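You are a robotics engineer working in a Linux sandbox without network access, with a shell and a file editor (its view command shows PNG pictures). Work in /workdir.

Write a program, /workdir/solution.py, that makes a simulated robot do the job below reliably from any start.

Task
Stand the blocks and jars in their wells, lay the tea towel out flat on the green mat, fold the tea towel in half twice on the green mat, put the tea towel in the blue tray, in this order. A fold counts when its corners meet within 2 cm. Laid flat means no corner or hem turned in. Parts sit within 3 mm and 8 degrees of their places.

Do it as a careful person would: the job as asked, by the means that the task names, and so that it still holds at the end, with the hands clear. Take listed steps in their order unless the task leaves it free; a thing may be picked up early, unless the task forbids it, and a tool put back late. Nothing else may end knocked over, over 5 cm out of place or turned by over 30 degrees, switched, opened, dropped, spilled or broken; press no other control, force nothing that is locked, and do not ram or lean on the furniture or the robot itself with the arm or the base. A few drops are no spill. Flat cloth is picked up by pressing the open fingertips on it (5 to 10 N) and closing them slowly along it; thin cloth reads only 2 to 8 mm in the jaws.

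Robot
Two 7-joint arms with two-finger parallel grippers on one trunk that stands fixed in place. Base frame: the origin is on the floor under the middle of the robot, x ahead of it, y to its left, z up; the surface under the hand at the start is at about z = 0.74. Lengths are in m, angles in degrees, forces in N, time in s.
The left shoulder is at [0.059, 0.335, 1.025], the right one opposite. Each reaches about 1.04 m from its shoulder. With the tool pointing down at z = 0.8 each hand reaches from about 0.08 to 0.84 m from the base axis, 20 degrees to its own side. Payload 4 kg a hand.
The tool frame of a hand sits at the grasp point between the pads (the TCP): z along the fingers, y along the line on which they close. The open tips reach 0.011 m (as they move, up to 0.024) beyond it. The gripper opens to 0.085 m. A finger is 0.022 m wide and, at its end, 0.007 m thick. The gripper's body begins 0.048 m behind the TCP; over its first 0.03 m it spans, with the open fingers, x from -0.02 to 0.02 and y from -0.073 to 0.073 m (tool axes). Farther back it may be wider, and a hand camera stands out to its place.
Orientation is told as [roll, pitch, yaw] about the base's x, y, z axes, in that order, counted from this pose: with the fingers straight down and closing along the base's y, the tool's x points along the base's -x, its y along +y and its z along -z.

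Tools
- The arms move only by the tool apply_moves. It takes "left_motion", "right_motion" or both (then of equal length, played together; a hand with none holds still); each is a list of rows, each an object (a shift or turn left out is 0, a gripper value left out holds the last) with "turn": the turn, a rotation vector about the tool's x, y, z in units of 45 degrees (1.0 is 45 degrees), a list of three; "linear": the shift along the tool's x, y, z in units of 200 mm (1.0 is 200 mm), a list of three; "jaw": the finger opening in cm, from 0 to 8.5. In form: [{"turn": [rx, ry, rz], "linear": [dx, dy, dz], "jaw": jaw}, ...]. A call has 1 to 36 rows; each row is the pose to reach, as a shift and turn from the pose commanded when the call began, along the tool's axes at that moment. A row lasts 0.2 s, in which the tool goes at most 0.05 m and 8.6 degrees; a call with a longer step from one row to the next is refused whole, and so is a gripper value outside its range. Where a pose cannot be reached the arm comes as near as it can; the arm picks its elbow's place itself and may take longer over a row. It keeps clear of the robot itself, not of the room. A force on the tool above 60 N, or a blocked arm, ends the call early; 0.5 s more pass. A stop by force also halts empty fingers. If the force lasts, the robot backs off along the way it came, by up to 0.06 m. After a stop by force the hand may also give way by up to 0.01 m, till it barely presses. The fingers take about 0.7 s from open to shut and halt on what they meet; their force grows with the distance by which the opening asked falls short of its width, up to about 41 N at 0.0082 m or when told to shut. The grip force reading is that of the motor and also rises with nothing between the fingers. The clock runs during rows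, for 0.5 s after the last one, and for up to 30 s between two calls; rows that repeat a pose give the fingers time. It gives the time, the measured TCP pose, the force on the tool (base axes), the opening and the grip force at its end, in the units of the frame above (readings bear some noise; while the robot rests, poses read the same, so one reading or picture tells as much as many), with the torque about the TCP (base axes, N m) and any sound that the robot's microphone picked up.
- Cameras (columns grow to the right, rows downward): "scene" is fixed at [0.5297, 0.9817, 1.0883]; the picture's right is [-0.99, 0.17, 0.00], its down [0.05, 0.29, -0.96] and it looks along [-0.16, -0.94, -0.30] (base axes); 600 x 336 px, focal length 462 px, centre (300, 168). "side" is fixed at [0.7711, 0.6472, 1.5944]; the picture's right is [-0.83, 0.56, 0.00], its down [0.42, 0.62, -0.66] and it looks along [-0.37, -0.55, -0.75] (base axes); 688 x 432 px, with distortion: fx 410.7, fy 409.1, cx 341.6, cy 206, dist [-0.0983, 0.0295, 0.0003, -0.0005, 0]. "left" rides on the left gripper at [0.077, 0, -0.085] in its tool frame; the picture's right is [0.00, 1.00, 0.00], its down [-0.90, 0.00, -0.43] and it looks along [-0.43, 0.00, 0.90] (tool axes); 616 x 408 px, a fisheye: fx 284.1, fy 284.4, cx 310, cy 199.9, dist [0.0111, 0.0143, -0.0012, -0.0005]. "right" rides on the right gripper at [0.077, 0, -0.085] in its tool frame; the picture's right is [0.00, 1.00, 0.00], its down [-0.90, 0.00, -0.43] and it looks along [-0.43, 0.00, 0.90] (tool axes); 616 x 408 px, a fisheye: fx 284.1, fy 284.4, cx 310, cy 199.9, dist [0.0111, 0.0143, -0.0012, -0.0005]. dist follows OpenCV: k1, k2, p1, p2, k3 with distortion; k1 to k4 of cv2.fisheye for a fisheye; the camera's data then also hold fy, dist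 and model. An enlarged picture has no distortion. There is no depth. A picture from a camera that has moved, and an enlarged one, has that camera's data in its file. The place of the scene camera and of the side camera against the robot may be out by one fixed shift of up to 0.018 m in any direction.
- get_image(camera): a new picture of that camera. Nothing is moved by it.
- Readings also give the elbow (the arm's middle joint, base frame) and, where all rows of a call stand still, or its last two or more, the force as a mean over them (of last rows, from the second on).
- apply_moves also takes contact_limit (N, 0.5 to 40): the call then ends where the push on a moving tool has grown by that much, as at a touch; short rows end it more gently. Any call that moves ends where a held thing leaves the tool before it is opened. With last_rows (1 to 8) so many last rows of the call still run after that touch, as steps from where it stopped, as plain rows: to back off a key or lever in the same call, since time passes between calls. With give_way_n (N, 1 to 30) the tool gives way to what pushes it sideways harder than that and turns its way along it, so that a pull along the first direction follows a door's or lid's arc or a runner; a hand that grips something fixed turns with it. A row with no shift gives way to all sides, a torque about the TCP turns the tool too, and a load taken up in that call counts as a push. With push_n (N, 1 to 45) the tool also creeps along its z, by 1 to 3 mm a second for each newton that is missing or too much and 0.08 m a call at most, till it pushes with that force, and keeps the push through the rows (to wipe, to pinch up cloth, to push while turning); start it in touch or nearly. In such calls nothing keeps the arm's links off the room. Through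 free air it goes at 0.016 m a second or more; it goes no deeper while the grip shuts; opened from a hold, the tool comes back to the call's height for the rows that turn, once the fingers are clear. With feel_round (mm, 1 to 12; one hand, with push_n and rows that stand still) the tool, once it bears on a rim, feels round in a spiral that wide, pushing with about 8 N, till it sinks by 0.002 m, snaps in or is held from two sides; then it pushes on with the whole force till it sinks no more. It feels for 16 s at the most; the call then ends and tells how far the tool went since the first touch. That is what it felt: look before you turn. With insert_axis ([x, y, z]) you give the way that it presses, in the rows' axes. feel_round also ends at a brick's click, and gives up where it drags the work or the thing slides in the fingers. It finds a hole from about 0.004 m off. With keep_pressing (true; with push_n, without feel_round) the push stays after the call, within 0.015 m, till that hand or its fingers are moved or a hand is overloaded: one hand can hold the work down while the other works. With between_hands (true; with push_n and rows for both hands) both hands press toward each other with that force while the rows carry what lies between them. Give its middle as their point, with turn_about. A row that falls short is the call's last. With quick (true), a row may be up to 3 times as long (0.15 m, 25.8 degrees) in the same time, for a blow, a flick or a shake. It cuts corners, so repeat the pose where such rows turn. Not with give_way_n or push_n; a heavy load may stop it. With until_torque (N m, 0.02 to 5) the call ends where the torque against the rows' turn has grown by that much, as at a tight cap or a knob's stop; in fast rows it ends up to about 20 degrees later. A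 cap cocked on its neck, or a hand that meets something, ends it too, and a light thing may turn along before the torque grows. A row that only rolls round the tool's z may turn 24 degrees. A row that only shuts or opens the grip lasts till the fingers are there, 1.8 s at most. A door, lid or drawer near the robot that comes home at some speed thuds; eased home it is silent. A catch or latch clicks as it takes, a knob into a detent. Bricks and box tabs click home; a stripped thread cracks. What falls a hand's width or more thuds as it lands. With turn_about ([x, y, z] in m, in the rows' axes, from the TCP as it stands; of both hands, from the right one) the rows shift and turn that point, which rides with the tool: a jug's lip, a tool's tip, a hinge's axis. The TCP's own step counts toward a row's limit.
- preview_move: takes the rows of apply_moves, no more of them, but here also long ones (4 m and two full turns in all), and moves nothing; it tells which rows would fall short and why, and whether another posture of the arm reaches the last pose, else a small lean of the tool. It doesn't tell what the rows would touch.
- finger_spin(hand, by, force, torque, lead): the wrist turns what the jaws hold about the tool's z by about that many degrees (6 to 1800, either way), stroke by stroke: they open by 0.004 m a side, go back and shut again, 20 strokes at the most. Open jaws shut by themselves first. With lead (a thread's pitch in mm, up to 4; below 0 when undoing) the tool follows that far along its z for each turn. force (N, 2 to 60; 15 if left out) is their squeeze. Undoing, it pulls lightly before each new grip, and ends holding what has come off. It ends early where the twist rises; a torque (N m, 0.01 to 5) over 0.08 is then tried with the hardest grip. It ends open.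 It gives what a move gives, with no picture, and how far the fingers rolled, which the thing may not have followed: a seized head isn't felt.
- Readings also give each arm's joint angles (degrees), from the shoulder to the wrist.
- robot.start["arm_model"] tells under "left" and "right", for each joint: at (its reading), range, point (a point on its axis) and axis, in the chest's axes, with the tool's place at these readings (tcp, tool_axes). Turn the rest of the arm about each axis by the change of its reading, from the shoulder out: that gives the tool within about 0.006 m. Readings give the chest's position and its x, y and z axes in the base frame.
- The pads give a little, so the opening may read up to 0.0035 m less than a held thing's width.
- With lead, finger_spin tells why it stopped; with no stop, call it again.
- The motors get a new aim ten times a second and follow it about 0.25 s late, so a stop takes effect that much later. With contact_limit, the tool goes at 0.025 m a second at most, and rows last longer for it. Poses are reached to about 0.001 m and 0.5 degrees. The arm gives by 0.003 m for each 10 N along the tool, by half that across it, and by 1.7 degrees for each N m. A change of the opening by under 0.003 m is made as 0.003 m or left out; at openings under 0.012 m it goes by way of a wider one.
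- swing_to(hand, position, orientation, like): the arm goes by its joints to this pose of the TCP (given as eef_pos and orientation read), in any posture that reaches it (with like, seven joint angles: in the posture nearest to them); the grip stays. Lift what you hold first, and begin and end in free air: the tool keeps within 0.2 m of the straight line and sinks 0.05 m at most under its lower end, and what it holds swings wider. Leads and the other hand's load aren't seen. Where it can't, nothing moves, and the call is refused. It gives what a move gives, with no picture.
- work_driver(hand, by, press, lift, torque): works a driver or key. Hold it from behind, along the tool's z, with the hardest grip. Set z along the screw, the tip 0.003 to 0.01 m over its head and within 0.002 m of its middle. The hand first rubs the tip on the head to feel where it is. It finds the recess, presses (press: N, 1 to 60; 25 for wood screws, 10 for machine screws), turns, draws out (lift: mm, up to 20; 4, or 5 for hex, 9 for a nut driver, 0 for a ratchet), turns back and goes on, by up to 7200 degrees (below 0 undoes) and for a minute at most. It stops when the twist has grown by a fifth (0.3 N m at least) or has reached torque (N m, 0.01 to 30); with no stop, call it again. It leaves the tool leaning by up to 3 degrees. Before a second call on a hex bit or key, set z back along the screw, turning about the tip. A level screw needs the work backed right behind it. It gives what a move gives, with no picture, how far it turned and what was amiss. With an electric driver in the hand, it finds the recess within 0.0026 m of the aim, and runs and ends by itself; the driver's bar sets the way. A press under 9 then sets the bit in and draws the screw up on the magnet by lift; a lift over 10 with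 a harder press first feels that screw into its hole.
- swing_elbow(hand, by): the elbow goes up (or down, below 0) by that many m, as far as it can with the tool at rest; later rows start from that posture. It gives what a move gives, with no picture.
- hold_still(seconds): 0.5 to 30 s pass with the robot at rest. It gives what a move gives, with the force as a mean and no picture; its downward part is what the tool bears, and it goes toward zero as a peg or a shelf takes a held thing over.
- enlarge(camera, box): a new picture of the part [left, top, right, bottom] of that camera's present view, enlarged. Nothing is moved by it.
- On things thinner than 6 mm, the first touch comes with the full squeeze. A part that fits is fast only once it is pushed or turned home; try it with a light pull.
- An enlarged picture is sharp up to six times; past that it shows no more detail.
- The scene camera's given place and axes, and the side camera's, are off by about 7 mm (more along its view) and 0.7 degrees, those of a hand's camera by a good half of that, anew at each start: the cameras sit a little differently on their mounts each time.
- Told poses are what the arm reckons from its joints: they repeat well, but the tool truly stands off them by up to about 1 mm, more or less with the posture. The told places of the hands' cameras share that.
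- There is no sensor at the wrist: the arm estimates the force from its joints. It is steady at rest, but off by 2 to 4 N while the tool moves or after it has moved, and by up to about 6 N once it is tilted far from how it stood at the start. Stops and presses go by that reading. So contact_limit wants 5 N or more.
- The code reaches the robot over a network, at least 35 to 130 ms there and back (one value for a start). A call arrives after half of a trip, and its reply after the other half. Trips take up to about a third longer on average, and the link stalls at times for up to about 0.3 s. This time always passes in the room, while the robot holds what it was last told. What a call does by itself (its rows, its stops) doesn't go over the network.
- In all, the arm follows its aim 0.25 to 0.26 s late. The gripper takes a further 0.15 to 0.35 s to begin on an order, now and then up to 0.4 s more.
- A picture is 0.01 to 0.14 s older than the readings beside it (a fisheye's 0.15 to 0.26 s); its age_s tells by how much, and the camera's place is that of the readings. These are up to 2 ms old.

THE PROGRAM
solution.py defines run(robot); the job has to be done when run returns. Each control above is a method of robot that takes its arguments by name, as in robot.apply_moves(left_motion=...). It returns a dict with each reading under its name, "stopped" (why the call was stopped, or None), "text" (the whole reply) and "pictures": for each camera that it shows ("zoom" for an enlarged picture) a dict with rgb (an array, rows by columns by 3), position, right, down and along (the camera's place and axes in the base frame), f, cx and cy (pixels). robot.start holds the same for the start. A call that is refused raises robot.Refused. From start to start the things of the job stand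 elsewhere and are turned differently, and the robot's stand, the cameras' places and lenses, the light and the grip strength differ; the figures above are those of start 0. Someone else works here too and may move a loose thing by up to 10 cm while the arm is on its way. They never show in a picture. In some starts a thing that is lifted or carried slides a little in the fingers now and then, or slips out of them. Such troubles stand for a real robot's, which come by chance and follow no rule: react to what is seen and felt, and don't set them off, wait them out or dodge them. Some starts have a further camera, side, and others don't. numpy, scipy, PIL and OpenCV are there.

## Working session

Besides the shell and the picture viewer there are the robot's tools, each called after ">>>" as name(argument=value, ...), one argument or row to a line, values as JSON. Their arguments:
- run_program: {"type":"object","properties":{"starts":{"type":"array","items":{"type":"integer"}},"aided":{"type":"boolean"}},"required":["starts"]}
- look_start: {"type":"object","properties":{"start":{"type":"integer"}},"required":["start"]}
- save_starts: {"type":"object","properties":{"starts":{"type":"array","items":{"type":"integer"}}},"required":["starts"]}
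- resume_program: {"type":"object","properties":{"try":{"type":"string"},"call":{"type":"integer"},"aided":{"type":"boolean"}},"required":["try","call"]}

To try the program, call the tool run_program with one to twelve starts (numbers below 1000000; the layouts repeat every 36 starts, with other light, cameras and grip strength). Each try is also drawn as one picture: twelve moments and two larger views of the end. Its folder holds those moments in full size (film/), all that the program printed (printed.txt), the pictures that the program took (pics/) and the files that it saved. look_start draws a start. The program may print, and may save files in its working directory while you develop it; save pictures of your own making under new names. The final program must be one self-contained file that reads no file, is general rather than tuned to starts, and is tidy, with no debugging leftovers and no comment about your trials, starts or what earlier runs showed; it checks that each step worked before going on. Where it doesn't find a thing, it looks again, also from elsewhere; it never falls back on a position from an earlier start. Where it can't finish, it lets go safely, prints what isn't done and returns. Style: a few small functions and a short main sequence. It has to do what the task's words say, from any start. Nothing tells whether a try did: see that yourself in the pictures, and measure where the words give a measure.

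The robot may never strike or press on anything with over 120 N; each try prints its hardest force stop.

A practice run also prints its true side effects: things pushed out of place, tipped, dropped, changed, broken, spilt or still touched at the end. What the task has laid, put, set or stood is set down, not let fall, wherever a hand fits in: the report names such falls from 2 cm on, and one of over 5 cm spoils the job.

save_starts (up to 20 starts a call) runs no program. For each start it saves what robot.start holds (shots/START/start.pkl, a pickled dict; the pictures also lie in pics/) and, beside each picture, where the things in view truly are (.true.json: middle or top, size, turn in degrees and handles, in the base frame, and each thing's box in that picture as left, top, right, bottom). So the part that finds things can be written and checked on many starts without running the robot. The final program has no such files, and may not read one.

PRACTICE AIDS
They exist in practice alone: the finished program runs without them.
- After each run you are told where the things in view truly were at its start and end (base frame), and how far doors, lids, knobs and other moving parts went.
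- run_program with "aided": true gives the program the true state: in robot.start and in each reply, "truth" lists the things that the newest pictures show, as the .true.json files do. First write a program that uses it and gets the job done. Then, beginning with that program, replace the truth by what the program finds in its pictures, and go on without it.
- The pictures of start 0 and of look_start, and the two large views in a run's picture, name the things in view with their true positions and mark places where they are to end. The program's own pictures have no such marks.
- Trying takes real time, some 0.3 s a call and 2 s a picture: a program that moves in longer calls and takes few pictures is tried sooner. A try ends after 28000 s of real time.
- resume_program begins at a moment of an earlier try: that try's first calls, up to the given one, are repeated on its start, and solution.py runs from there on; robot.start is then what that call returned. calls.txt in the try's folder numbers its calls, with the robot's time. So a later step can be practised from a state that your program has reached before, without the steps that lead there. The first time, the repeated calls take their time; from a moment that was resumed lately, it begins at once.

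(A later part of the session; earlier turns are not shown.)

```bash
cd /workdir; cat src/parts.py
```

```text
# ---------------------------------------------------------------- handling the parts

HAND = "left"
CARRY_Z = 0.865
PITCHES = [0] + [way * pitch for pitch in (10, 20, 30, 45, 55, 65, 90, 110) for way in (1, -1)]
PAD_SPOTS = ((0, 0.012), (0, 0.008), (0.004, 0.007), (-0.004, 0.007), (0.0055, 0.0055), (-0.0055, 0.0055))
BOX_BLEND = np.array([np.kron(np.kron([1 - a, a], [1 - b, b]), [1 - c, c]) for a, b, c in product(np.linspace(0, 1, 6), repeat=3)])
FIRM, SLIPPED = (0.001, 0.001, 0.0001, 0.002, 0.003, 0.05), (0.003, 0.001, 0.003, 0.01, 0.12, 0.1)
SLIDES = ((0, FIRM), (0, SLIPPED), (0.006, SLIPPED), (0.013, SLIPPED))
SEARCH_SPOTS = ((-0.16, 0), (-0.16, 0), (-0.17, -0.13), (-0.17, 0.13), (0, 0), (-0.02, -0.17), (-0.02, 0.17), (0.15, 0))


@dataclass
class Grip:
    """The tool's axes and point in the frame of the part that it holds."""
    kind: Kind
    axes: np.ndarray
    point: np.ndarray

    @staticmethod
    def between(pose, part):
        return Grip(part.kind, part.axes.T @ pose.axes, part.local(pose.pos))

    @property
    def opening(self):
        return self.kind.handle_width + 0.016

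    def pose_on(self, part):
        pose = pose_from(part.point(self.point), part.axes @ self.axes, 0.0)
        return replace(pose, yaw=easy_yaw(HAND, pose.pos, pose.yaw, 360))

    def part_in(self, pose):
        axes = pose.axes @ self.axes.T
        return Thing(self.kind.model, axes, pose.pos - axes @ self.point, self.kind)

    def strain(self, part, obstacles):
        """How awkward this grip on the part is for the arm and how tight for the hand; infinite if it is no good."""
        pose = self.pose_on(part)
        margin = min(arm_margin(HAND, pose), arm_margin(HAND, replace(pose, pos=at(pose.pos, CARRY_Z))))
        wrist = abs(posture(HAND, pose)[1][6]) + np.linalg.norm(pose.lean)
        if margin < 0 or wrist > 150:
            return np.inf
        hand = (BOX_BLEND @ hand_boxes(pose, self.opening)).reshape(-1, 3)
        room = min(thing.gap_to(hand).min() for thing in [part, *obstacles])
        return np.inf if room < 0.0025 else 3000 * max(0.006 - room, 0) + max(10 - margin, 0) + 0.05 * wrist


def grips_on(part, pitches):
    """Ways to hold a part by its head or its lid, each with how far it is from the best hold."""
    kind = part.kind
    for spin, pitch, (aside, depth) in product(heading(part.axes[2]) + np.arange(0, 360, 15), pitches, PAD_SPOTS):
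        axes = about_z(spin) @ FINGERS_DOWN @ turn(np.radians([0, pitch, 0]))
        point = kind.handle_height * UP - axes @ [aside, 0, tip_reach(kind.handle_width) - depth]
        yield abs(pitch) + 3000 * (abs(aside) + 0.012 - depth), Grip(kind, axes, point)


def best_move(part, goals, most_pitch, obstacles):
    """The easiest grip that takes the part to one of the goals, and that goal; None if there is none."""
    best, least = None, np.inf
    for cost, grip in sorted(grips_on(part, [pitch for pitch in PITCHES if abs(pitch) <= most_pitch]), key=lambda pair: pair[0]):
        if cost < least:
            cost += grip.strain(part, obstacles)
        for goal in goals:
            if cost < least and cost + grip.strain(goal, obstacles) < least:
                best, least = (grip, goal), cost + grip.strain(goal, obstacles)
    return best


def raised(thing, height):
    return replace(thing, place=thing.place + height * UP)


class PartsWork:
    def __init__(self, arms, eye, mat):
        self.arms, self.eye, self.mat = arms, eye, mat
        self.holder = self.find_holder(mat)
        self.filled, self.loose, self.grip = [], [], None

    @property
    def empty(self):
        return [(kind, well) for kind, well in WELLS if well not in [well for _, well in self.filled]]

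    @property
    def seated(self):
        return [self.seat(kind, well) for kind, well in self.filled]

    def seat(self, kind, well, spin=0.0):
        return Thing(kind.model, self.holder.axes @ about_z(spin), self.holder.point(at(well, -WELL_DEPTH)), kind)

    def views(self, target, distance, half_angle, yaws=(-90, -180, -270)):
        """Views of a point from several sides, beginning with the side that the hand is nearest to."""
        yaws = yaws[::-1] if self.arms.yaw[HAND] < np.mean(yaws) else yaws
        return [self.eye.look(target, yaw, distance, half_angle, 21) for yaw in yaws]

    def find_holder(self, mat):
        for ahead, left in ((0.05, 0.38), (-0.1, 0.38), (0.15, 0.45)):
            spot = at(mat.place(ahead, left), HOLDER_TOP)
            holder = holder_in(self.eye.look(spot, -180, 0.3, 32, 18), spot)
            if holder:
                return holder.fitted(self.views(holder.place, 0.24, 27), SLIDING)
        raise Trouble("the holder was not found")

    def survey(self, spot):
        target = self.holder.point(at(spot, 0))
        views = self.views(target, 0.29, 33, (0, -90, -180, -270))
        self.loose = parts_in(views, self.holder, target, (0.28, 0.34), [kind for kind, _ in self.empty], self.seated)
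        dbg_parts(self, 'survey', self.loose, views)

    def inspect(self, place):
        """The part near a place, from close by."""
        for _ in range(2):
            views = self.views(place, 0.245, 16)
            parts = parts_in(views, self.holder, place, (0.09, 0.09), [kind for kind, _ in self.empty], self.seated)
            part = min(parts, key=lambda part: np.linalg.norm(part.middle - place), default=None)
            if part is None or np.linalg.norm(part.middle - place) < 0.02:
                break
            place = part.middle
        if part is None or part.score(views) < 0.28:
            dbg_parts(self, 'none', parts, views)
            raise Trouble("a part is not where it was seen")
        part = part.fitted(views, LOOSE, reaches=(0.001, 0.001))
        dbg_parts(self, 'loose', [part], views)
        if part.tilt < 4:
            part = replace(part, axes=about_z(heading(part.axes[:, 0])))
        gap = gaps_below(part.point(part.model.points), self.holder)
        return raised(part, -np.clip(gap, -0.003, 0.003)).fitted(views, SLIDING, reaches=(0.002, 0.001))

    def spare_spot(self):
        """A free place on the board or the mat, at a distance at which the hand can lean well."""
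        spots = [self.holder.point([x, y, BOARD_TOP - HOLDER_TOP]) for x in (-0.15, -0.2) for y in (0, 0.04, -0.04)]
        spots = [spot for spot in spots if all(np.linalg.norm(part.middle - spot) > 0.065 for part in self.loose)]
        return min([*spots, at(self.mat.place(0.15, 0.225), TABLE_Z)],
                   key=lambda spot: abs(np.linalg.norm((spot - SHOULDER[HAND])[:2]) - 0.55))

    def plan(self, part, is_on_its_lid):
        """A grip and a goal: the well if that can be done in one go, or else a handier pose on a spare spot."""
        def laid(axes):
            goal = Thing(kind.model, axes, spot, kind)
            return raised(goal, spot[2] - goal.point(kind.model.points)[:, 2].min())

        def options():
            if is_on_its_lid:
                yield [laid(leaning(90 * direction(way)) @ about_z(spin)) for way, spin in product(range(0, 360, 45), repeat=2)], 65
            else:
                yield from ((seats, 30), (standing, 65))
                turned = (laid(about_z(way - heading(part.axes[:, 2])) @ part.axes) for way in (90, -90, 135, -135, 45, -45, 180))
                yield from (([goal], 110) for goal in turned if best_move(goal, standing, 65, obstacles))

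        kind, spot, obstacles = part.kind, self.spare_spot(), [self.holder, *self.loose, *self.seated]
        well = next(well for other, well in self.empty if other is kind)
        seats = [self.seat(kind, well, spin) for spin in np.arange(0, 360, kind.period)]
        standing = [laid(about_z(spin)) for spin in range(0, 360, 30)]
        for goals, most_pitch in options():
            move = best_move(part, goals, most_pitch, obstacles)
            if move:
                log('PLAN', kind.name, most_pitch, *[(round(p.yaw), p.lean.round().tolist()) for p in (move[0].pose_on(part), move[0].pose_on(move[1]))])
                return *move, well if goals is seats else None
        raise Trouble(f"no way was found to move the {kind.name}")

    @property
    def held(self):
        return self.grip.part_in(self.arms.pose(HAND))

    def pick(self, part):
        pose = replace(self.grip.pose_on(part), jaw=self.grip.opening)
        self.arms.travel(HAND, pose.moved(-0.035 * pose.axes[:, 2]))
        view = self.eye.picture(part.middle, 18)
        part = part.fitted([view], (0.001, 0.001, 0.0002, 0.002, 0.002, 0.03), reaches=(0.002, 0.001))
        dbg_parts(self, 'hover', [part], [view])
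        if part.score([view]) < 0.25:
            raise Trouble(f"the {part.kind.name} has moved")
        pose = self.grip.pose_on(part)
        self.arms.go({HAND: pose.moved(-0.025 * pose.axes[:, 2])})
        self.arms.go({HAND: pose}, step=0.005, contact_limit=8)
        self.arms.set_jaws({HAND: 0.0})
        if abs(self.arms.width(HAND) - part.kind.handle_width) > 0.003:
            raise Trouble(f"the {part.kind.name} is not in the fingers")
        self.grip = Grip.between(self.arms.pose(HAND), part)

    def carry(self, goal):
        """Takes the held part up, across and down to a pose."""
        here, there = self.arms.pose(HAND), self.grip.pose_on(goal)
        across = [here.toward(there, share) for share in np.linspace(0, 1, 5)]
        self.arms.go({HAND: [reachable(HAND, replace(pose, pos=at(pose.pos, CARRY_Z))) for pose in across] + [there]}, step=0.025)

    def regard(self):
        """Sees how the part now sits in the fingers, in which it may have slid; gives the view."""
        tool, held = self.arms.pose(HAND), self.held
        view = self.eye.picture(held.place, 24)
        seen = [raised(held, -sag).searched([view], leeway, tool.axes).fitted([view], leeway, tool.axes, (0.001, 0.0006))
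                for sag, leeway in SLIDES]
        log('slides', *[part.score([view]) for part in seen])
        best = max(seen, key=lambda part: part.score([view]) + 0.04 * (part is seen[0]))
        dbg_parts(self, 'held', [best], [view], held)
        if best.score([view]) < 0.2:
            raise Trouble(f"the {held.kind.name} is out of place in the fingers")
        self.grip = Grip.between(tool, best)
        return view

    def refit_holder(self, view):
        for part in [self.held, *self.seated]:
            view.hide(part.point(part.model.points * 1.1))
        was = self.holder
        self.holder = replace(self.holder, model=holder_model(self.empty)).fitted([view], SLIDING, reaches=(0.002, 0.001, 0.0006))
        log('holder', (self.holder.place - was.place) * 1000, heading(self.holder.axes[:, 0]), self.holder.score([view]))

    def lower(self, goal, height):
        """Lowers the held part from that height till it bears on something."""
        self.arms.go({HAND: self.grip.pose_on(raised(goal, height + 0.008))})
        if not self.arms.move({HAND: self.grip.pose_on(raised(goal, height))}, step=0.004, contact_limit=7):
            self.arms.move({HAND: self.grip.pose_on(raised(goal, -0.005))}, step=0.0015, contact_limit=6)
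        log('lowered', (self.held.place - goal.place) * 1000, self.arms.force(HAND))

    def insert(self, goal, well):
        kind, spin = goal.kind, heading((self.holder.axes.T @ goal.axes)[:, 0])
        self.carry(raised(goal, WELL_DEPTH + 0.018))
        for _ in range(3):
            self.refit_holder(self.regard())
            goal = self.seat(kind, well, spin)
            self.lower(goal, WELL_DEPTH + 0.003)
            if 0.004 < self.held.place[2] - goal.place[2] < WELL_DEPTH + 0.004:
                here = self.arms.pose(HAND)
                self.arms.play({HAND: [here] * 2}, push_n=8, feel_round=3, insert_axis=(here.axes.T @ -UP).tolist())
            log('felt', (self.held.place - goal.place) * 1000)
            if self.held.place[2] - goal.place[2] < 0.004:
                return self.filled.append((kind, well))
            self.arms.go({HAND: self.grip.pose_on(raised(goal, WELL_DEPTH + 0.018))}, step=0.01)
        raise Trouble(f"the {kind.name} does not go into its well")

    def set_down(self, goal):
        self.carry(raised(goal, 0.02))
        self.regard()
        self.lower(goal, 0.008)

    def let_go(self):
        self.arms.move({HAND: self.arms.pose(HAND).moved(0.001 * UP)})
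        self.arms.set_jaws({HAND: self.grip.opening})
        here = self.arms.pose(HAND)
        self.arms.go({HAND: here.moved(-0.03 * here.axes[:, 2])}, step=0.015)

    def put_back(self, part):
        """After a mishap, sets what is still in the fingers down where it came from."""
        if self.arms.width(HAND) > 0.005 and self.arms.reading[HAND + "_grip_force"] > 10:
            self.carry(raised(part, 0.02))
            self.lower(part, 0.012)
        self.let_go()

    def put_away(self, place):
        """Takes the part near a place to its well, by way of the board if it has to be turned first."""
        for _ in range(4):
            part = self.inspect(place)
            is_on_its_lid = part.kind.is_jar and part.tilt > 150
            part = end_for_end(part) if is_on_its_lid else part
            self.grip, goal, well = self.plan(part, is_on_its_lid)
            try:
                self.pick(part)
                self.insert(goal, well) if well else self.set_down(goal)
            except Trouble:
                self.put_back(part)
                raise
            self.let_go()
            if well:
                return
            place = goal.middle

    def check_wells(self):
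        """Keeps as filled the wells in which their parts are seen to sit."""
        views = self.views(self.holder.place, 0.25, 24)
        self.holder = replace(self.holder, model=holder_model([])).fitted(views, SLIDING)
        for kind, well in list(self.filled):
            seat = replace(self.seat(kind, well), model=kind.model.above(WELL_DEPTH + 0.002))
            seen = seat.fitted(views, LOOSE)
            seen = lid_end_up(seen, views) if kind.is_jar else seen
            log('WELL', kind.name, (seen.place - seat.place) * 1000, seen.tilt, seen.score(views))
            if seen.score(views) < 0.2 or np.linalg.norm(seen.place - seat.place) > 0.004 or seen.tilt > 8:
                self.filled.remove((kind, well))
        dbg_parts(self, 'wells', self.seated, views)

    def fill_wells(self):
        spots = list(SEARCH_SPOTS) * 2
        while spots:
            self.survey(spots.pop(0))
            self.loose.sort(key=lambda part: (part.tilt > 45, -part.place[0]))
            while self.loose:
                try:
                    self.put_away(self.loose.pop(0).middle)
                except Trouble as trouble:
                    print(f"Trying again: {trouble}.")
                    log('TROUBLE', trouble)
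            if not self.empty:
                self.check_wells()
            if not self.empty:
                return
        raise Trouble("not in a well: " + ", ".join(kind.name for kind, _ in self.empty))
```

```bash
cd /workdir; sed -n 1,330p src/towel.py
```

```text
# ---------------------------------------------------------------- seeing the towel

TOWEL_LONG, TOWEL_SHORT = 0.456, 0.316
STRIPE_INSET = 0.019
TRAY_SIZE, TRAY_TOP = np.array([0.215, 0.28]), 0.77
PRINT_PITCH, PRINT_MARGIN = np.array([0.0845, 0.088]), np.array([0.059, 0.07])


@dataclass
class Tip:
    """A point of the towel's outline. At a true corner `hem` runs along the striped hem and `side` down the other."""
    place: np.ndarray
    hem: np.ndarray
    side: np.ndarray
    likeness: float

    @property
    def is_corner(self):
        return self.likeness > 0.75


@dataclass
class Hem:
    """A long hem of the spread towel: its left and right ends, and by how much cloth is missing at its worst spot."""
    ends: tuple
    fault: float

    @property
    def middle(self):
        return (self.ends[0].place + self.ends[1].place) / 2

    @property
    def length(self):
        return np.linalg.norm(self.ends[0].place - self.ends[1].place)

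    @property
    def outward(self):
        return -unit(self.ends[0].side + self.ends[1].side)


class Towel:
    """The towel as seen from above."""

    def __init__(self, view, mat, spot):
        self.top = top = TopView(view, spot + 0.06 * mat.ahead, (0.68, 0.80))
        rgb = cv2.GaussianBlur(top.rgb, (0, 0), 0.8)
        red, blue = tints(rgb)
        local = mat.local(top.xy)
        on_table = (local[..., 0] > -MAT_SIZE[0] / 2 - 0.02) & (local[..., 1] < MAT_SIZE[1] / 2 + 0.008)
        self.orange = (red > 0.75) & (blue < -0.1) & on_table
        pale = (red > 0.22) & (blue > 0) & (rgb[..., 1] > 10) & on_table
        self.mask = ndimage.binary_fill_holes(largest(opened(~opened(~(pale | self.orange), 5), 5)))
        self.area = self.mask.sum() * 1e-6
        if self.area < 0.006:
            raise Trouble("the towel is not in view")
        self.orange &= self.mask
        self.dark = self.mask & (rgb[..., 1] < 0.5 * np.median(rgb[self.mask, 1]))
        self.rim = top.place(outline(self.mask))
        self.middle = top.xy[self.mask].mean(0)
        self.is_cut_off = ndimage.binary_dilation(self.mask, iterations=6)[top.rgb.sum(2) == 0].any()
        self.motifs = self.find_motifs()
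        self.tips = list(self.find_tips(22, 125))
        self.tips += [tip for tip in self.find_tips(50, 120)
                      if all(np.linalg.norm(tip.place - other.place) > 0.035 for other in self.tips)]
        self.corners = [tip for tip in self.tips if tip.is_corner]

    def find_tips(self, arm, widest):
        """The points at which the outline, taken `arm` millimetres to either side, makes an angle under `widest`."""
        run = np.concatenate([[0], np.cumsum(np.linalg.norm(np.diff(self.rim, axis=0), axis=1))])
        rim = np.column_stack([np.interp(np.arange(0, run[-1], 0.001), run, self.rim[:, k]) for k in (0, 1)])
        rim = ndimage.gaussian_filter1d(rim, 1.0, axis=0, mode="wrap")
        on, back = (np.roll(rim, -steps, axis=0) - rim for steps in (arm, -arm))
        angle = np.degrees(np.arctan2(on[:, 1] * back[:, 0] - on[:, 0] * back[:, 1], (on * back).sum(1))) % 360
        for i in np.flatnonzero((angle == ndimage.minimum_filter1d(angle, 35, mode="wrap")) & (angle < widest)):
            sides = [unit(rim[(i + (arm + 8) * way) % len(rim)] - rim[(i + (arm - 16) * way) % len(rim)]) for way in (1, -1)]
            options = [Tip(rim[i], hem, side, self.corner_likeness(rim[i], hem, side))
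                       for hem, side in (sides, sides[::-1])]
            yield max(options, key=lambda tip: tip.likeness)

    def corner_likeness(self, place, hem, side):
        """Near 1 for a right angle with the stripe along `hem`; more if the print is in its place, less if too near."""
        def orange(along, inward):
            return self.top.read(self.orange, place + along[:, None, None] * hem + inward[:, None] * side)
        along = np.linspace(0.005, 0.035, 11)
        stripe = orange(along, STRIPE_INSET + np.linspace(-0.004, 0.004, 9)).max(1).mean()
        stray = orange(along, np.array([0.006, 0.033])).mean()
        pumpkin = orange(np.linspace(0.05, 0.075, 6), np.linspace(0.06, 0.085, 6)).mean()
        too_near = orange(np.linspace(0.004, 0.026, 6), np.linspace(0.055, 0.085, 6)).mean()
        return stripe - stray - 2 * max(abs(hem @ side) - 0.25, 0) + 0.3 * min(pumpkin, 0.5) - min(3 * too_near, 0.5)

    def find_motifs(self):
        """The middles of the printed pumpkins and bats."""
        labels, _ = ndimage.label(ndimage.binary_fill_holes(self.orange | self.dark))
        spots = [self.top.xy[box][labels[box] == i + 1] for i, box in enumerate(ndimage.find_objects(labels))]
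        return np.array([spot.mean(0) for spot in spots if len(spot) > 120 and np.ptp(spot, axis=0).max() < 0.05
                         and np.linalg.eigvalsh(np.cov(spot.T))[0] > 0.0026 ** 2]).reshape(-1, 2)

    def frame(self):
        """The middle of the smallest rectangle round the towel and the direction of its side nearest to y."""
        middle, _, angle = cv2.minAreaRect(np.float32(self.rim * 1000))
        return np.array(middle) / 1000, direction(wrap(angle, 90) + 90)

    def edge(self, start, way):
        """Where the cloth ends, going from a point on it."""
        line = start + np.arange(0, 0.5, 0.0005)[:, None] * way
        return line[np.argmax(self.top.read(self.mask, line) < 0.5)]

    def stripe_along(self, corner, end):
        """The share of the way from a corner to the other end of its hem on which the stripe shows."""
        inward = left_of(unit(end - corner.place))
        inward *= np.sign(inward @ corner.side)
        band = np.linspace(corner.place, end, 40)[:, None] + np.linspace(-0.02, 0.05, 36)[:, None] * inward
        return self.top.read(self.orange, band).max(1).mean()

    def long_hem(self, tips):
        """The two ends of a striped hem that lies on top, one of them a true corner; None if there is none."""
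        found = []
        for corner, tip in product(tips, repeat=2):
            length, way = np.linalg.norm(tip.place - corner.place), unit(tip.place - corner.place)
            if corner.is_corner and 0.34 < length < TOWEL_LONG + 0.03 and way @ corner.hem > 0.88:
                inward = left_of(way) * np.sign(left_of(way) @ corner.side)
                if not (tip.is_corner and tip.hem @ way < -0.8 and tip.side @ inward > 0):
                    tip = Tip(tip.place, -way, inward, 0.0)
                stripe = self.stripe_along(corner, tip.place)
                if stripe > 0.75 and (tip.is_corner or length > 0.38):
                    found.append((stripe + 0.5 * tip.is_corner + 3 * min(length, 0.45), corner, tip))
        return max(found, key=lambda entry: entry[0])[1:] if found else None

    def ear(self, held, outward):
        """On the towel laid double along its diagonal, the corner whose long hem runs on top to the held one."""
        tips = [tip for tip in self.tips if 0.3 < np.linalg.norm(held - tip.place) < 0.48 and (tip.place - held) @ outward > 0.06
                and tip.likeness > 0.5 and tip.hem @ unit(held - tip.place) > 0.8
                and self.stripe_along(tip, tip.place + 0.75 * (held - tip.place)) > 0.7]
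        return max(tips, key=lambda tip: tip.likeness, default=None)

    def is_folded_to(self, size):
        """Whether the outline is a full rectangle of about that size, so that no layer sticks out or is turned in."""
        box = cv2.minAreaRect(np.float32(self.rim * 1000))
        excess = np.sort(box[1]) / 1000 - np.sort(size)
        gaps = [np.linalg.norm(self.rim - corner, axis=1).min() for corner in cv2.boxPoints(box) / 1000]
        log('shape', excess * 1000, np.array(gaps).round(3) * 1000, self.area / np.prod(size))
        return (excess < 0.016).all() and (excess > -0.02).all() and max(gaps) < 0.025

    def spread_hems(self):
        """The near and the far hem, judged by where the print says they should be; none unless all the print shows."""
        if len(self.motifs) != 15:
            return []
        lengthwise = self.frame()[1]
        columns = self.motifs[np.argsort(self.motifs @ lengthwise)].reshape(5, 3, 2)
        seen = np.concatenate([column[np.argsort(-column @ left_of(lengthwise))] for column in columns])
        own = np.array(list(product(range(-2, 3), range(-1, 2)))) * PRINT_PITCH
        steps = [np.linalg.norm(np.diff(seen.reshape(5, 3, 2), axis=k), axis=2) - PRINT_PITCH[k] for k in (0, 1)]
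        in_order = max(np.abs(step).max() for step in steps) < 0.02
        return [self.hem_by_print(own, seen, row) for row in (-1, 1)] if in_order else []

    def hem_by_print(self, own, seen, row):
        def edge_point(spot):
            """Where a spot of the towel's edge should lie, going by the motifs near it, and the towel's axes there."""
            weights = np.exp(-np.linalg.norm(own - spot, axis=1, keepdims=True) / 0.06)
            fit = np.linalg.lstsq(weights * np.insert(own - spot, 2, 1, axis=1), weights * seen)[0]
            nearest = np.argmin(np.linalg.norm(own - spot, axis=1))
            axes = np.array([unit(fit[0]), unit(fit[1])])
            return seen[nearest] + (spot - own[nearest]) @ axes, axes

        def missing(point):
            return np.linalg.norm(self.rim - point, axis=1).min() * (self.top.read(self.mask, point[None])[0] < 0.5)

        half = np.array([TOWEL_LONG, row * TOWEL_SHORT]) / 2
        spots = [half * (share, 1) for share in np.linspace(-1, 1, 11)] + [half * (end, share) for end in (1, -1) for share in (0, 0.5)]
        ends = []
        for end in (1, -1):
            corner, axes = edge_point(half * (end, 1))
            inward = -end * axes[0], -row * axes[1]
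            ends.append(Tip(self.rim[np.argmin(np.linalg.norm(self.rim - corner + 0.02 * sum(inward), axis=1))], *inward, 1.0))
        return Hem(tuple(ends), max(missing(edge_point(spot)[0]) for spot in spots))


def tray_in(views, spot):
    """The tray, if the views show its far rim from end to end."""
    points = []
    for view in views:
        top = TopView(view, spot, (0.7, 0.7), TRAY_TOP)
        red, blue = tints(cv2.GaussianBlur(top.rgb, (0, 0), 1.0))
        points += list(top.xy[largest(opened((blue > 0.27) & (red < 0.25) & (top.rgb[..., 2] > 50), 5))])
    if len(points) < 3000:
        return None
    square = Frame(np.zeros(2), wrap(cv2.minAreaRect(np.float32(points) * 1000)[2], 90))
    ahead, left = square.local(np.array(points)).T
    tray = Frame(square.place(ahead.max() - TRAY_SIZE[0] / 2, (left.min() + left.max()) / 2), square.turn)
    log('TRAY', tray.middle, tray.turn, np.ptp(ahead), np.ptp(left))
    return tray if abs(np.ptp(left) - TRAY_SIZE[1]) < 0.02 else None


# ---------------------------------------------------------------- handling the towel

TOUCH_Z = 0.762
PINCH = 0.048
FOUR_LAYERS = 0.0056


@dataclass
class Pinch:
    """Fingers set down `width` apart about `middle`; while they close along `way` the hand shifts by `shift`."""
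    middle: np.ndarray
    way: np.ndarray
    yaw: float = -180.0
    shift: np.ndarray = field(default_factory=lambda: np.zeros(2))
    width: float = PINCH
    hem: np.ndarray = None


def corner_pinch(tip):
    """One finger pins the hem while the other sweeps the corner up against it."""
    middle = tip.place + (PINCH / 2 + 0.006) * tip.hem + 0.011 * tip.side
    return Pinch(middle, tip.hem, shift=tip.hem * PINCH / 2, hem=tip.hem)


def tip_pinch(place, inward):
    return Pinch(place + (PINCH / 2 + 0.006) * inward, inward, hem=inward)


class TowelWork:
    def __init__(self, arms, eyes, mat):
        self.arms, self.eyes, self.mat = arms, eyes, mat
        self.tray = self.find_tray()
        tray_edge = max(mat.local(self.tray.place(end * TRAY_SIZE[0] / 2, TRAY_SIZE[1] / 2))[1] for end in (1, -1))
        self.bed = Frame(mat.place(0, np.clip(tray_edge + 0.015 + TOWEL_LONG / 2, 0, 0.036)), mat.turn)
        self.square = {}

    def find_tray(self):
        park(self.arms, "left")
        for ahead, left in ((-0.06, -0.40), (-0.06, -0.52), (-0.06, -0.28), (0.08, -0.40), (-0.18, -0.40)):
            spot = self.mat.place(ahead, left)
            tray = tray_in([self.eyes["right"].look(at(spot, TRAY_TOP), -180, 0.38, 40)], spot)
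            if tray:
                return tray
        raise Trouble("the blue tray was not found")

    def gap_to_tray(self, place):
        return (np.abs(self.tray.local(place)) - TRAY_SIZE / 2).max()

    def look(self, hand, spot):
        towel = Towel(self.eyes[hand].look(at(spot, TABLE_Z), self.mat.turn - 180, 0.40, 38, 11), self.mat, spot)
        dbg_towel(self, towel)
        return towel

    def survey(self):
        """Sees the whole towel, wherever on the table it lies."""
        for spot in (self.mat.middle, self.tray.middle, self.mat.place(0.25), self.mat.place(0, 0.15)):
            hand = "right" if spot is self.tray.middle else "left"
            park(self.arms, OTHER[hand])
            try:
                towel = self.look(hand, spot)
                return self.look(hand, towel.middle) if towel.is_cut_off else towel
            except Trouble:
                continue
        raise Trouble("the towel was not found")

    def touch_down(self, pinches):
        """Sets the fingertips on the cloth, clear of the tray's rim."""
        poses = {}
        for hand, pinch in pinches.items():
            yaw = easy_yaw(hand, pinch.middle, heading(pinch.way) + 90, near=pinch.yaw)
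            if pinch.hem is not None:
                self.square[hand] = yaw - wrap(heading(pinch.hem) - heading(-SIDE[hand] * self.mat.left))
            gap = min(self.gap_to_tray(pinch.middle + end * (pinch.width / 2 + 0.008) * pinch.way) for end in (1, -1))
            middle = pinch.middle + self.tray.left * max(0.012 - gap, 0) * (self.gap_to_tray(pinch.middle) > 0)
            pose = Pose(at(middle, TABLE_Z + tip_reach(pinch.width) + 0.0005), yaw, jaw=pinch.width)
            pose = reachable(hand, pose, left_of(pinch.way))
            poses[hand] = pose.moved(-0.02 * at(pose.axes[:2, 2], 0) + 0.0001 * np.linalg.norm(pose.lean) * UP)
        for hand in sorted(poses, key=lambda hand: hand != "left"):
            self.arms.travel(hand, reachable(hand, poses[hand].moved(0.06 * UP)))
        self.arms.go({hand: pose.moved(0.01 * UP) for hand, pose in poses.items()})
        self.arms.move(poses, step=0.005)

    def work_fingers(self, pinches, shares, push):
        """Closes or spreads the fingertips along the cloth; a share is the opening as a part of the pinch's width."""
        self.arms.play({hand: [self.arms.pose(hand).moved(at(pinch.shift, 0) * (shares[0] - share), jaw=pinch.width * share)
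                               for share in shares] for hand, pinch in pinches.items()}, push_n=push)

    def pinch(self, pinches, steps=3):
        self.touch_down(pinches)
        self.work_fingers(pinches, (1, *np.linspace(1, 0, steps + 1), 0), 7)
        if max(self.arms.width(hand) for hand in pinches) > 0.01:
            self.arms.rest()
        self.check_hold(pinches)

    def check_hold(self, hands):
        for hand in hands:
            if self.arms.width(hand) < 0.0009:
                raise Trouble(f"the {hand} hand has no cloth")

    def rise(self, height, hands=HANDS):
        self.arms.go({hand: reachable(hand, self.arms.pose(hand).moved(height * UP)) for hand in hands}, step=0.03)

    def release(self, hands=HANDS):
        self.arms.set_jaws({hand: 0.035 for hand in hands})
        self.rise(0.06, hands)

    def carry(self, middles, line, span=None, step=0.03):
        """Takes both hands through the middle points, on `line` (from right to left); `span` also squares them up."""
        poses = {hand: self.arms.pose(hand) for hand in HANDS}
        between = poses["left"].pos - poses["right"].pos
        half = at(line, 0) * (span or min(np.linalg.norm(between), 0.42)) / 2
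        yaws = self.square if span else {hand: pose.yaw + wrap(heading(line) - heading(between))
                                         for hand, pose in poses.items()}
        self.arms.go({hand: [reachable(hand, Pose(middle + SIDE[hand] * half, yaws[hand])) for middle in middles]
                      for hand in HANDS}, step=step)
        self.check_hold(HANDS)

    def stretch(self, line, most):
        """Moves the hands apart till the cloth between them is just taut."""
        def apart(by):
            return {hand: self.arms.pose(hand).moved(at(line, 0) * SIDE[hand] * by / 2) for hand in HANDS}

        self.arms.move(apart(most), step=0.004, contact_limit=5)
        log('taut', float(np.linalg.norm(self.arms.pose('left').pos-self.arms.pose('right').pos)))
        self.arms.move(apart(-0.01))

    def drape(self, end, way, line, hang, travel, span=None):
        """Lets what hangs from both hands trail onto the table, the hands going along `way` to `end`."""
        start, top = end - way * travel, TABLE_Z + hang + 0.025
        here = (self.arms.pose("left").pos + self.arms.pose("right").pos) / 2
        self.carry(np.linspace(at((here[:2] + 2 * start) / 3, top + 0.02), at(start, top), 3), line, span)
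        if span:
            self.stretch(line, 0.48 - span)
        else:
            self.arms.rest()
```

```bash
cd /workdir; sed -n 331,600p src/towel.py; cat src/dev.py; cat src/e9.py
```

```text
        slope = np.linspace(at(start + way * 0.03, top - 0.03), at(end - way * 0.03, TOUCH_Z + 0.028), 6)
        self.carry([*slope, at(end, TOUCH_Z + 0.009)], line, step=0.02)

    def hand_for(self, tip):
        """The hand that can hold a tip with its hem running toward the other hand."""
        return "left" if tip.hem @ self.mat.left < 0 else "right"

    def trail(self, hand, hang):
        """Hangs the towel from one hand, at most `hang` long, and trails it onto the mat toward that hand's side."""
        ahead = np.clip(0.47 - self.mat.middle[0], -0.07, 0.05)

        def stations(*places):
            return {hand: [reachable(hand, Pose(at(self.bed.place(ahead, SIDE[hand] * left), TABLE_Z + hang + rise), self.square[hand]))
                           for left, rise in places]}

        self.rise(0.1, [hand])
        self.arms.go(stations((-0.12, -0.2), (-0.12, -0.08), (-0.12, 0.04)), step=0.035)
        self.arms.rest(1.0)
        self.arms.go(stations((-0.07, -0.01), (0.06, -0.11), (0.20, -0.21)), step=0.022)
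        self.check_hold([hand])

    def take_tail(self, hand):
        """Takes the end of the towel that trails from the other hand."""
        towel = self.look(hand, self.mat.place(self.mat.local(self.arms.pose(OTHER[hand]).pos[:2])[0], SIDE[hand] * 0.08))
        tail = towel.rim[np.argmax(SIDE[hand] * towel.rim @ self.mat.left)]
        if SIDE[hand] * self.bed.local(tail)[1] < -0.08:
            raise Trouble("the towel does not hang out")
        tips = [tip for tip in towel.corners if np.linalg.norm(tip.place - tail) < 0.03]
        if tips and -SIDE[hand] * tips[0].hem @ self.mat.left > 0.3:
            self.pinch({hand: corner_pinch(tips[0])})
        else:
            nearby = towel.mask & (np.linalg.norm(towel.top.xy - tail, axis=2) < 0.06)
            self.pinch({hand: tip_pinch(tail, unit(towel.top.xy[nearby].mean(0) - tail))})
        self.rise(0.12, [hand])

    def pull_out(self, towel, tips):
        """Draws the towel out between a tip and the end that hangs lowest from it, and lays it down so.

        From a corner that is the diagonal, and if the corner's long hem comes to lie on top, that is taken next."""
        def body_side(tip):
            return np.sign(left_of(tip.hem) @ tip.side) * SIDE[self.hand_for(tip)]

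        def merit(tip):
            return 9 + tip.likeness + 0.1 * body_side(tip) if tip.is_corner else (
                np.linalg.norm(tip.place - towel.middle) + 0.05 * tip.likeness)

        tip = max(tips, key=merit, default=Tip(towel.middle, self.mat.left, self.mat.left, 0.0))
        if tip.is_corner:
            hand, pinch, side = self.hand_for(tip), corner_pinch(tip), body_side(tip)
        else:
            pinch, side = tip_pinch(tip.place, unit(tip.hem + tip.side)), -1
            hand = "left" if self.bed.local(tip.place)[1] > 0 else "right"
        way = side * self.mat.ahead
        park(self.arms, OTHER[hand])
        self.pinch({hand: pinch})
        self.trail(hand, 0.51 if tip.is_corner else 0.45)
        self.take_tail(OTHER[hand])
        end = self.bed.place(max(0.2, 0.7 - self.mat.middle[0]) if side > 0 else -0.14)
        self.drape(end, way, self.mat.left, 0.25, 0.36, 0.36 if tip.is_corner else 0.28)
        self.release([OTHER[hand]])
        spot = end - 0.16 * way - SIDE[hand] * 0.05 * self.mat.left
        ear = self.look(OTHER[hand], spot).ear(self.arms.pose(hand).pos[:2], -way) if tip.is_corner else None
        if ear:
            self.pinch({OTHER[hand]: corner_pinch(ear)})
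            self.lay_out(-way)
        else:
            self.release([hand])

    def lay_out(self, way):
        """Lays the towel on the mat by the long hem that the hands hold, that hem leading along `way`."""
        self.rise(0.08)
        away = way @ self.mat.ahead > 0
        end = self.bed.middle + way * (TOWEL_SHORT / 2 + (0.012 if away else -0.008))
        room = end[0] - 0.21 if away else 0.86 - end[0]
        end = end + way * max(0.41 - room, 0)
        self.drape(end, way, self.mat.left, 0.335, np.clip(room, 0.41, 0.46), 0.29)
        outward = {hand: SIDE[hand] * self.mat.left for hand in HANDS}
        if VAR['open']:
            self.work_fingers({hand: Pinch(end, way, shift=-0.033 * outward[hand], width=0.058) for hand in HANDS},
                              (0, 0, 0.2, 0.4, 0.6, 0.8, 1, 1), 4)
        else:
            self.arms.play({hand: [self.arms.pose(hand).moved(at(outward[hand] * shift, 0), jaw=PINCH * share) for share, shift in
                                   ((0, 0), (0, 0), (0.5, 0), (1, 0), (1, 0), *((1, s) for s in np.arange(0.006, 0.031, 0.006)))]
                            for hand in HANDS}, push_n=4)
        self.rise(0.06)

    def lay_by_hem(self, ends):
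        ends = dict(zip(HANDS, sorted(ends, key=lambda tip: -tip.place @ self.mat.left)))
        between = ends["left"].place - ends["right"].place
        self.pinch({hand: corner_pinch(tip) for hand, tip in ends.items()})
        self.lay_out(self.mat.ahead * np.sign(left_of(between) @ (ends["left"].side + ends["right"].side)))

    def shifts_for(self, hem):
        """How both ends of a hem have to go, sideways and outward, to lie taut in their places on the mat."""
        way = self.mat.ahead * np.sign(hem.outward @ self.mat.ahead)
        goal = self.bed.middle + way * max(TOWEL_SHORT / 2 - 0.003, *((tip.place - self.bed.middle) @ way + 0.003 for tip in hem.ends))
        return [goal + SIDE[hand] * self.mat.left * (TOWEL_LONG / 2 + 0.003) - tip.place for hand, tip in zip(HANDS, hem.ends)]

    def slide(self, hem):
        """Presses on both ends of a hem and draws it taut and to its place; the rest of the towel follows."""
        width = VAR['slide']
        self.touch_down({hand: Pinch(tip.place + (0.014 + width / 2) * tip.hem + 0.014 * tip.side, tip.hem, width=width)
                         for hand, tip in zip(HANDS, hem.ends)})
        shifts = self.shifts_for(hem)
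        rows = min(2 + int(max(map(np.linalg.norm, shifts)) / 0.006), 30)
        self.arms.play({hand: [self.arms.pose(hand).moved(at(shift * share, 0)) for share in (0, 0, *np.linspace(0, 1, rows))]
                        for hand, shift in zip(HANDS, shifts)}, push_n=5)
        self.rise(0.06)

    def is_on_bed(self, hem):
        return hem.length > TOWEL_LONG - 0.01 and all(
            (np.abs(self.mat.local(tip.place)) < MAT_SIZE / 2 - 0.002).all() and abs(self.bed.local(tip.place)[1]) < TOWEL_LONG / 2 + 0.014
            for tip in hem.ends)

    def flatten_step(self, towel, history):
        """Does what the towel needs next to lie flat on the mat, and names that; None if it lies so."""
        hems = sorted(towel.spread_hems(), key=lambda hem: hem.fault)
        may_slide = history[-4:] != ["slide"] * 4
        if hems and hems[1].fault < (0.009 if may_slide else 0.012) and all(map(self.is_on_bed, hems)):
            return None
        if hems and hems[1].fault < (0.017 if len(towel.corners) == 4 else 0.012) and may_slide:
            self.slide(max(hems, key=lambda hem: hem.fault + max(map(np.linalg.norm, self.shifts_for(hem)))))
            return "slide"
        tips = [tip for tip in towel.tips if self.gap_to_tray(tip.place) > -0.005 and self.mat.local(tip.place)[0] > -0.202]
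        ends = hems[0].ends if hems and hems[0].fault < 0.02 else towel.long_hem(tips)
        if ends and towel.area > 0.06 and history[-6:].count("lay") < 3:
            self.lay_by_hem(ends)
            return "lay"
        self.pull_out(towel, tips)
        return "pull"

    def flatten(self):
        history = []
        while len(history) < VAR['steps']:
            towel = self.survey()
            try:
                history.append(self.flatten_step(towel, history))
            except Trouble as trouble:
                print(f"Trying again: {trouble}.")
                log('TROUBLE', trouble)
                history.append("mishap")
                self.put_down()
            log('==', history[-1])
            if history[-1] is None:
                return towel
        raise Trouble("the towel does not lie flat")

    def put_down(self):
        """After a mishap, lowers onto the mat whatever cloth the hands still hold, and lets go."""
        poses = {hand: self.arms.pose(hand) for hand in HANDS if 0.0009 < self.arms.width(hand) < 0.015}
        for hand in HANDS:
            if hand not in poses:
                self.arms.set_jaws({hand: 0.035})
                park(self.arms, hand)
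        middle = np.mean([pose.pos for pose in poses.values()] or [np.zeros(3)], axis=0)
        if middle[2] > TOUCH_Z + 0.03:
            path = at(self.bed.place(-0.04), max(middle[2], 0.95)), at(self.bed.place(0.08), TOUCH_Z + 0.015)
            self.arms.move({hand: [reachable(hand, Pose(point + at(pose.pos - middle, 0), pose.yaw)) for point in path]
                            for hand, pose in poses.items()}, step=0.025)
        if poses:
            self.release(poses)

    def check_fold(self, size):
        towel = self.survey()
        if not towel.is_folded_to(size):
            raise Trouble("the corners of a fold do not meet")
        return towel

    def fold_across(self, towel):
        """Pinches both long hems at their middles, lifts the towel so that it hangs double and lays it down."""
        middle, lengthwise = towel.frame()
        column = towel.motifs[np.argsort(np.abs((towel.motifs - middle) @ lengthwise))[:3]]
        near, centre, far = column[np.argsort(column @ self.mat.ahead)]
        way = self.mat.left * (1 if self.mat.middle[1] < 0.1 else -1)
        pinches = {}
        for hand, motif in (("left", far), ("right", near)):
            outward = unit(motif - centre)
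            pinches[hand] = Pinch(towel.edge(motif, outward) - 0.015 * outward - 0.002 * way, left_of(unit(far - near)))
        self.pinch(pinches)
        self.rise(0.25)
        halfway = self.bed.place(-0.005, np.clip(0.05 - self.bed.middle[1], -0.01, 0.04))
        self.drape(halfway + 0.15 * way, way, self.mat.ahead, 0.215, 0.30)
        self.release()
        return self.check_fold((TOWEL_LONG / 2, TOWEL_SHORT))

    def fold_again(self, towel):
        """The same across the first fold. The half that ends below takes the longer way round, so it is given more."""
        middle, line = towel.frame()
        near = left_of(line)
        pinches, width = {}, VAR['w2']
        for hand, yaw in (("left", -90), ("right", -270)):
            spot = towel.edge(middle, SIDE[hand] * line) - 0.018 * SIDE[hand] * line
            spot = (towel.edge(spot, near) + towel.edge(spot, -near)) / 2 - VAR['bias'] * near
            pinches[hand] = Pinch(spot, near, yaw, near * width / 2 * VAR['sweep'], width)
        self.pinch(pinches)
        log('widths', self.arms.width('left'), self.arms.width('right'))
        self.rise(0.17)
        end = self.mat.place(-0.11, np.clip(-self.mat.middle[1], -0.05, 0.05))
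        self.drape(end, -self.mat.ahead, self.mat.left, 0.145, 0.23)
        self.release()
        return self.check_fold((TOWEL_LONG / 2, TOWEL_SHORT / 2))

    def take_corners(self):
        """Takes all four layers at both open corners, the fingers coming from the mat on either side of each."""
        for _ in range(3):
            towel = self.survey()
            line, pinches = towel.frame()[1], {}
            for hand, yaw in (("left", -135), ("right", -225)):
                inward = unit(left_of(line) - SIDE[hand] * line)
                corner = towel.rim[np.argmin(towel.rim @ inward)]
                pinches[hand] = Pinch(corner + VAR['d'] * inward, left_of(inward), yaw, -SIDE[hand] * VAR['inn'] * line, VAR['wt'])
            self.pinch(pinches, 9)
            log('widths', self.arms.width('left'), self.arms.width('right'))
            if min(self.arms.width(hand) for hand in HANDS) > FOUR_LAYERS:
                return
            self.work_fingers(pinches, np.linspace(0, 1, 6), 3)
            self.rise(0.06)
        raise Trouble("the folded towel could not be picked up whole")

    def into_tray(self):
        """Carries the folded towel hanging from its open corners and lays it in the tray, crease first."""
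        def over(ahead, height):
            return at(self.tray.place(ahead), TOUCH_Z + 0.012 + height)

        self.tray = self.find_tray()
        self.take_corners()
        self.rise(0.17)
        self.carry([over(-0.086, 0.18)], self.tray.left)
        views = [self.eyes[hand].picture(at(self.tray.place(0.08, SIDE[hand] * 0.08), TRAY_TOP), 38) for hand in HANDS]
        seen = tray_in(views, self.tray.middle)
        if seen and np.linalg.norm(seen.middle - self.tray.middle) > 0.012:
            self.tray = seen
            self.carry([over(-0.086, 0.18)], self.tray.left)
        self.carry([over(-0.086, 0.143), *np.linspace(over(-0.076, 0.131), over(0.059, 0), 6)], self.tray.left, step=0.015)
        log('laid', *[self.arms.pose(hand).lean for hand in HANDS])
        self.work_fingers({hand: Pinch(self.tray.middle, self.tray.left, shift=-SIDE[hand] * VAR['inn'] * self.tray.left, width=0.045)
                           for hand in HANDS}, (0, 0.25, 0.5, 0.75, 1, 1), 3)
        self.rise(0.08)
        park(self.arms, "left")
        towel = self.look("right", self.tray.middle)
        if max(map(self.gap_to_tray, towel.rim)) > 0 or not towel.is_folded_to((TOWEL_LONG / 2, TOWEL_SHORT / 2)):
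            raise Trouble("the towel does not lie folded in the tray")

    def finish(self):
        """Flattens, folds and puts away the towel, and begins again from flat if a later step goes wrong."""
        for attempts_left in range(VAR['tries'])[::-1]:
            try:
                towel = self.flatten()
                log('== FLAT')
                towel = self.fold_across(towel)
                log('== FOLD1')
                self.fold_again(towel)
                log('== FOLD2')
                return self.into_tray()
            except Trouble as trouble:
                log('TROUBLE', trouble)
                self.put_down()
                if not attempts_left:
                    raise
                print(f"Trying again: {trouble}.")

# ======== dev only
import time, pickle, os, sys
def log(*a):
    with open('log.txt','a') as f: print(*[np.round(x,4).tolist() if isinstance(x,np.ndarray) else (round(x,4) if isinstance(x,float) else x) for x in a], file=f)
class Spy:
    def __init__(s, robot): s._r=robot; s.start=robot.start; s.Refused=robot.Refused; s.n=0
    def __getattr__(s, name):
        def f(**kw):
            t=time.time(); s.n+=1
            try: out=getattr(s._r,name)(**kw)
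            except s.Refused as e:
                log('#',s.n,name,'REFUSED',e); raise
            extra=[l[:150] for l in out['text'].split('\n') if 'short' in l or 'sound' in l or 'felt' in l]
            hs=[h for h in HANDS if h+'_motion' in kw or kw.get('hand')==h]
            st=' | '.join('%s %s %s F%s w%.4f g%.0f e%s'%(h[0],out[h+'_eef_pos'],out[h+'_orientation'],out[h+'_ft_force'],out[h+'_width'],out[h+'_grip_force'],np.round(out[h+'_elbow'],2).tolist()) for h in hs).replace(', ',' ')
            log('#',s.n,name if name!='apply_moves' else 'mv','%.0fs'%(time.time()-t),out.get('time_s') or '',st,(out.get('stopped') or '')[:70],extra or '')
            s.last=out
            return out
        return f
def start_arms(robot):
    a=Arms(Spy(robot))
    if 'left_eef_pos' not in robot.start or robot.start['time_s']>0:
        a.rest()
        for h,s in (('left',-1),('right',1)):
            az=heading(a.pose(h).pos[:2]-SHOULDER[h][:2]); a.yaw[h]=az-180+s*(-1)*0+ (a.reading[h+'_joint angles'][6]*s)
    return a
def truth_towel(a, cam='side'):
    o=a.robot.get_image(camera=cam)
    t=[t for t in o['truth'] if t['name']=='tea towel'][0]
    log('TOWEL',t['own_corners'],t['lies_open'],t['top_z']); return np.array(t['own_corners'])
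def dbg_truth(w, tag=''):
    if 'truth' not in w.arms.robot.start: return
    o=w.arms.robot.get_image(camera='side' if 'side' in w.arms.robot.start['pictures'] else 'scene')
    for t in o.get('truth',[]):
        if t['name']=='tea towel': log('TOWEL',tag,str((np.array(t['own_corners'])*1000).round().astype(int).tolist()).replace(', ',' '),t['lies_open'],t['top_z'])
def draw_towel(t):
    im=np.clip(t.top.rgb,0,255).astype(np.uint8)[...,::-1].copy(); px=lambda p: tuple(((p-t.top.corner)*1000).round().astype(int).tolist())
    cv2.polylines(im,[((t.rim-t.top.corner)*1000).round().astype(np.int32)],True,(255,0,255),1)
    for k in t.tips:
        cv2.circle(im,px(k.place),6,(0,0,255) if k.is_corner else (255,0,0),2); cv2.line(im,px(k.place),px(k.place+0.03*k.hem),(0,255,255),1)
    for a,b in filter(None,[t.long_hem(t.tips)]): cv2.line(im,px(a.place),px(b.place),(255,255,0),1)
    return im.transpose(1,0,2)[::-1,::-1][20:-10,50:-80].copy()
def dbg_towel(w,t):
    n=w.arms.robot.n; cv2.imwrite('t%03d.jpg'%n,draw_towel(t))
    log('SEE',n,'area %.2f'%(t.area/TOWEL_LONG/TOWEL_SHORT),'tips',[round(float(k.likeness),2) for k in t.tips],'motifs',len(t.motifs),'hems',[(round(h.fault*1000),round(h.length*1000)) for h in t.spread_hems()],'cut' if t.is_cut_off else '')
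    for x in w.arms.robot.last.get('truth',[]):
        if x['name']=='tea towel':
            c=np.array(x['own_corners'])*1000; d=lambda i,j:int(np.linalg.norm(c[i]-c[j]))
            log('TOWEL',str(c.round().astype(int).tolist()).replace(', ',' '),x['lies_open'],x['top_z'],'| 01',d(0,1),'23',d(2,3),'12',d(1,2),'30',d(3,0))
def draw_things(view,things):
    im=np.clip(view.rgb,0,255).astype(np.uint8)[...,::-1].copy(); im[view.clear<0.5]//=2
    for t in things:
        _,_,px,n=t.model.sighted(view,t.axes[None],t.place[None])
        for p,q in zip(px,n):
            d=left_of(q)*2; cv2.line(im,tuple(np.int32((p-d)*16).tolist()),tuple(np.int32((p+d)*16).tolist()),(255,0,0),1,cv2.LINE_AA,4)
    return im
def dbg_parts(w,tag,parts,views,prior=None):
    n=w.arms.robot.n; cv2.imwrite('p%03d_%s.jpg'%(n,tag),np.hstack([cv2.resize(draw_things(v,parts),(616,616)) for v in views]))
    T=[t for t in w.arms.robot.last.get('truth',[]) if 'ink' in t['name'] or t['name'].endswith('block')]
    pickle.dump(dict(views=[({k:v for k,v in x.picture.items() if k!='rgb'},) for x in views],mount=w.eye.mount,gain=w.eye.gain,tool=w.arms.pose(HAND).__dict__,width=w.arms.width(HAND),parts=[(p.kind.name,p.axes,p.place) for p in parts],holder=(w.holder.axes,w.holder.place),truth=T),open('p%03d_%s.pkl'%(n,tag),'wb'))
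    if tag=='wells': return
    if not parts: log(tag,n,'nothing')
    for p in parts:
        c=p.point([-0.0057*(p.kind.period==120)*-1,0,0.021 if p.kind.is_jar else 0.02]); s='%s %d %s tilt %.0f sc %.2f'%(tag,n,p.kind.name[:5],p.tilt,p.score(views))
        if T:
            q=min(T,key=lambda t:np.linalg.norm(t['centre']-c))
            s+=' | %s tilt %d d %s yaw %.1f'%(q['name'][:5],q['tilt'],((c-q['centre'])*1000).round(1).tolist(),wrap(heading(p.axes[:,0])-q['yaw'],30))
        if prior: A=w.arms.pose(HAND).axes; s+=' | slid %s %s'%((A.T@(p.point(UP*HEAD_HEIGHT)-prior.point(UP*HEAD_HEIGHT))*1000).round(1).tolist(),np.degrees(A.T@Rotation.from_matrix(p.axes@prior.axes.T).as_rotvec()).round(1).tolist())
        log(s)
def resumed(robot, r):
    import re, glob, json
    r='/workdir/runs/'+r; L=open(r+'/log.txt').read(); cals=re.findall(r'CAL (\[.*?\]) (\[.*?\])',L); b=eval(cals[0][1]); mat=Frame(np.array(b[3:5]),b[5])
    arms=start_arms(robot); robot.start['pictures']=dict(robot.start.get('pictures') or {})
    eyes={}; Z=sorted(glob.glob(r+'/pics/*zoom.png'))
    for h,(a,b),z in zip(HANDS,cals,(Z[0],Z[8])):
        o=arms.robot.get_image(camera=h); robot.start['pictures'][h]=o['pictures'][h]
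        e=eyes[h]=Eye(arms,h); e.mount=np.r_[np.radians(eval(a)),eval(b)[:3]]
        d={k:np.array(v) if isinstance(v,list) else v for k,v in json.load(open(z[:-4]+'.json')).items()}; d['rgb']=cv2.imread(z)[...,::-1].copy(); v=View(d); e.gain=MAT_COLOUR/np.median(v.rgb[green_patch(v)],0)
    if 'truth' in o: robot.start['truth']=o['truth']
    return arms,eyes,mat
RUN=int(os.path.basename(os.getcwd())[:3])
START=int(os.getcwd().split('start')[-1])
ORDER=[112,115,134,137,140,114,124,130,109,117,139,125]; I=ORDER.index(START) if START in ORDER else START
VAR=dict(steps=12,tries=1,open=I%2,slide=(0.04,0.014)[I//2%2],**[dict(sweep=0,bias=0.004,w2=0.055),dict(sweep=1,bias=0.003,w2=0.055),dict(sweep=1,bias=0.003,w2=0.04)][I%3],
         **[dict(d=0.026,wt=0.085,inn=0.022),dict(d=0.02,wt=0.072,inn=0.018)][I//6%2])
def run(robot):
    arms=start_arms(robot); log(VAR)
    try:
        eyes,mat=set_up_eyes(arms)
        global SEARCH_SPOTS; SEARCH_SPOTS=SEARCH_SPOTS[:2]
        try: PartsWork(arms,eyes['left'],mat).fill_wells()
        except Trouble as e: log('PARTS FAILED',e)
        log('== PARTS'); TowelWork(arms,eyes,mat).finish(); log('== DONE')
    except Exception as e:
        import traceback; log(traceback.format_exc()[-500:])
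```

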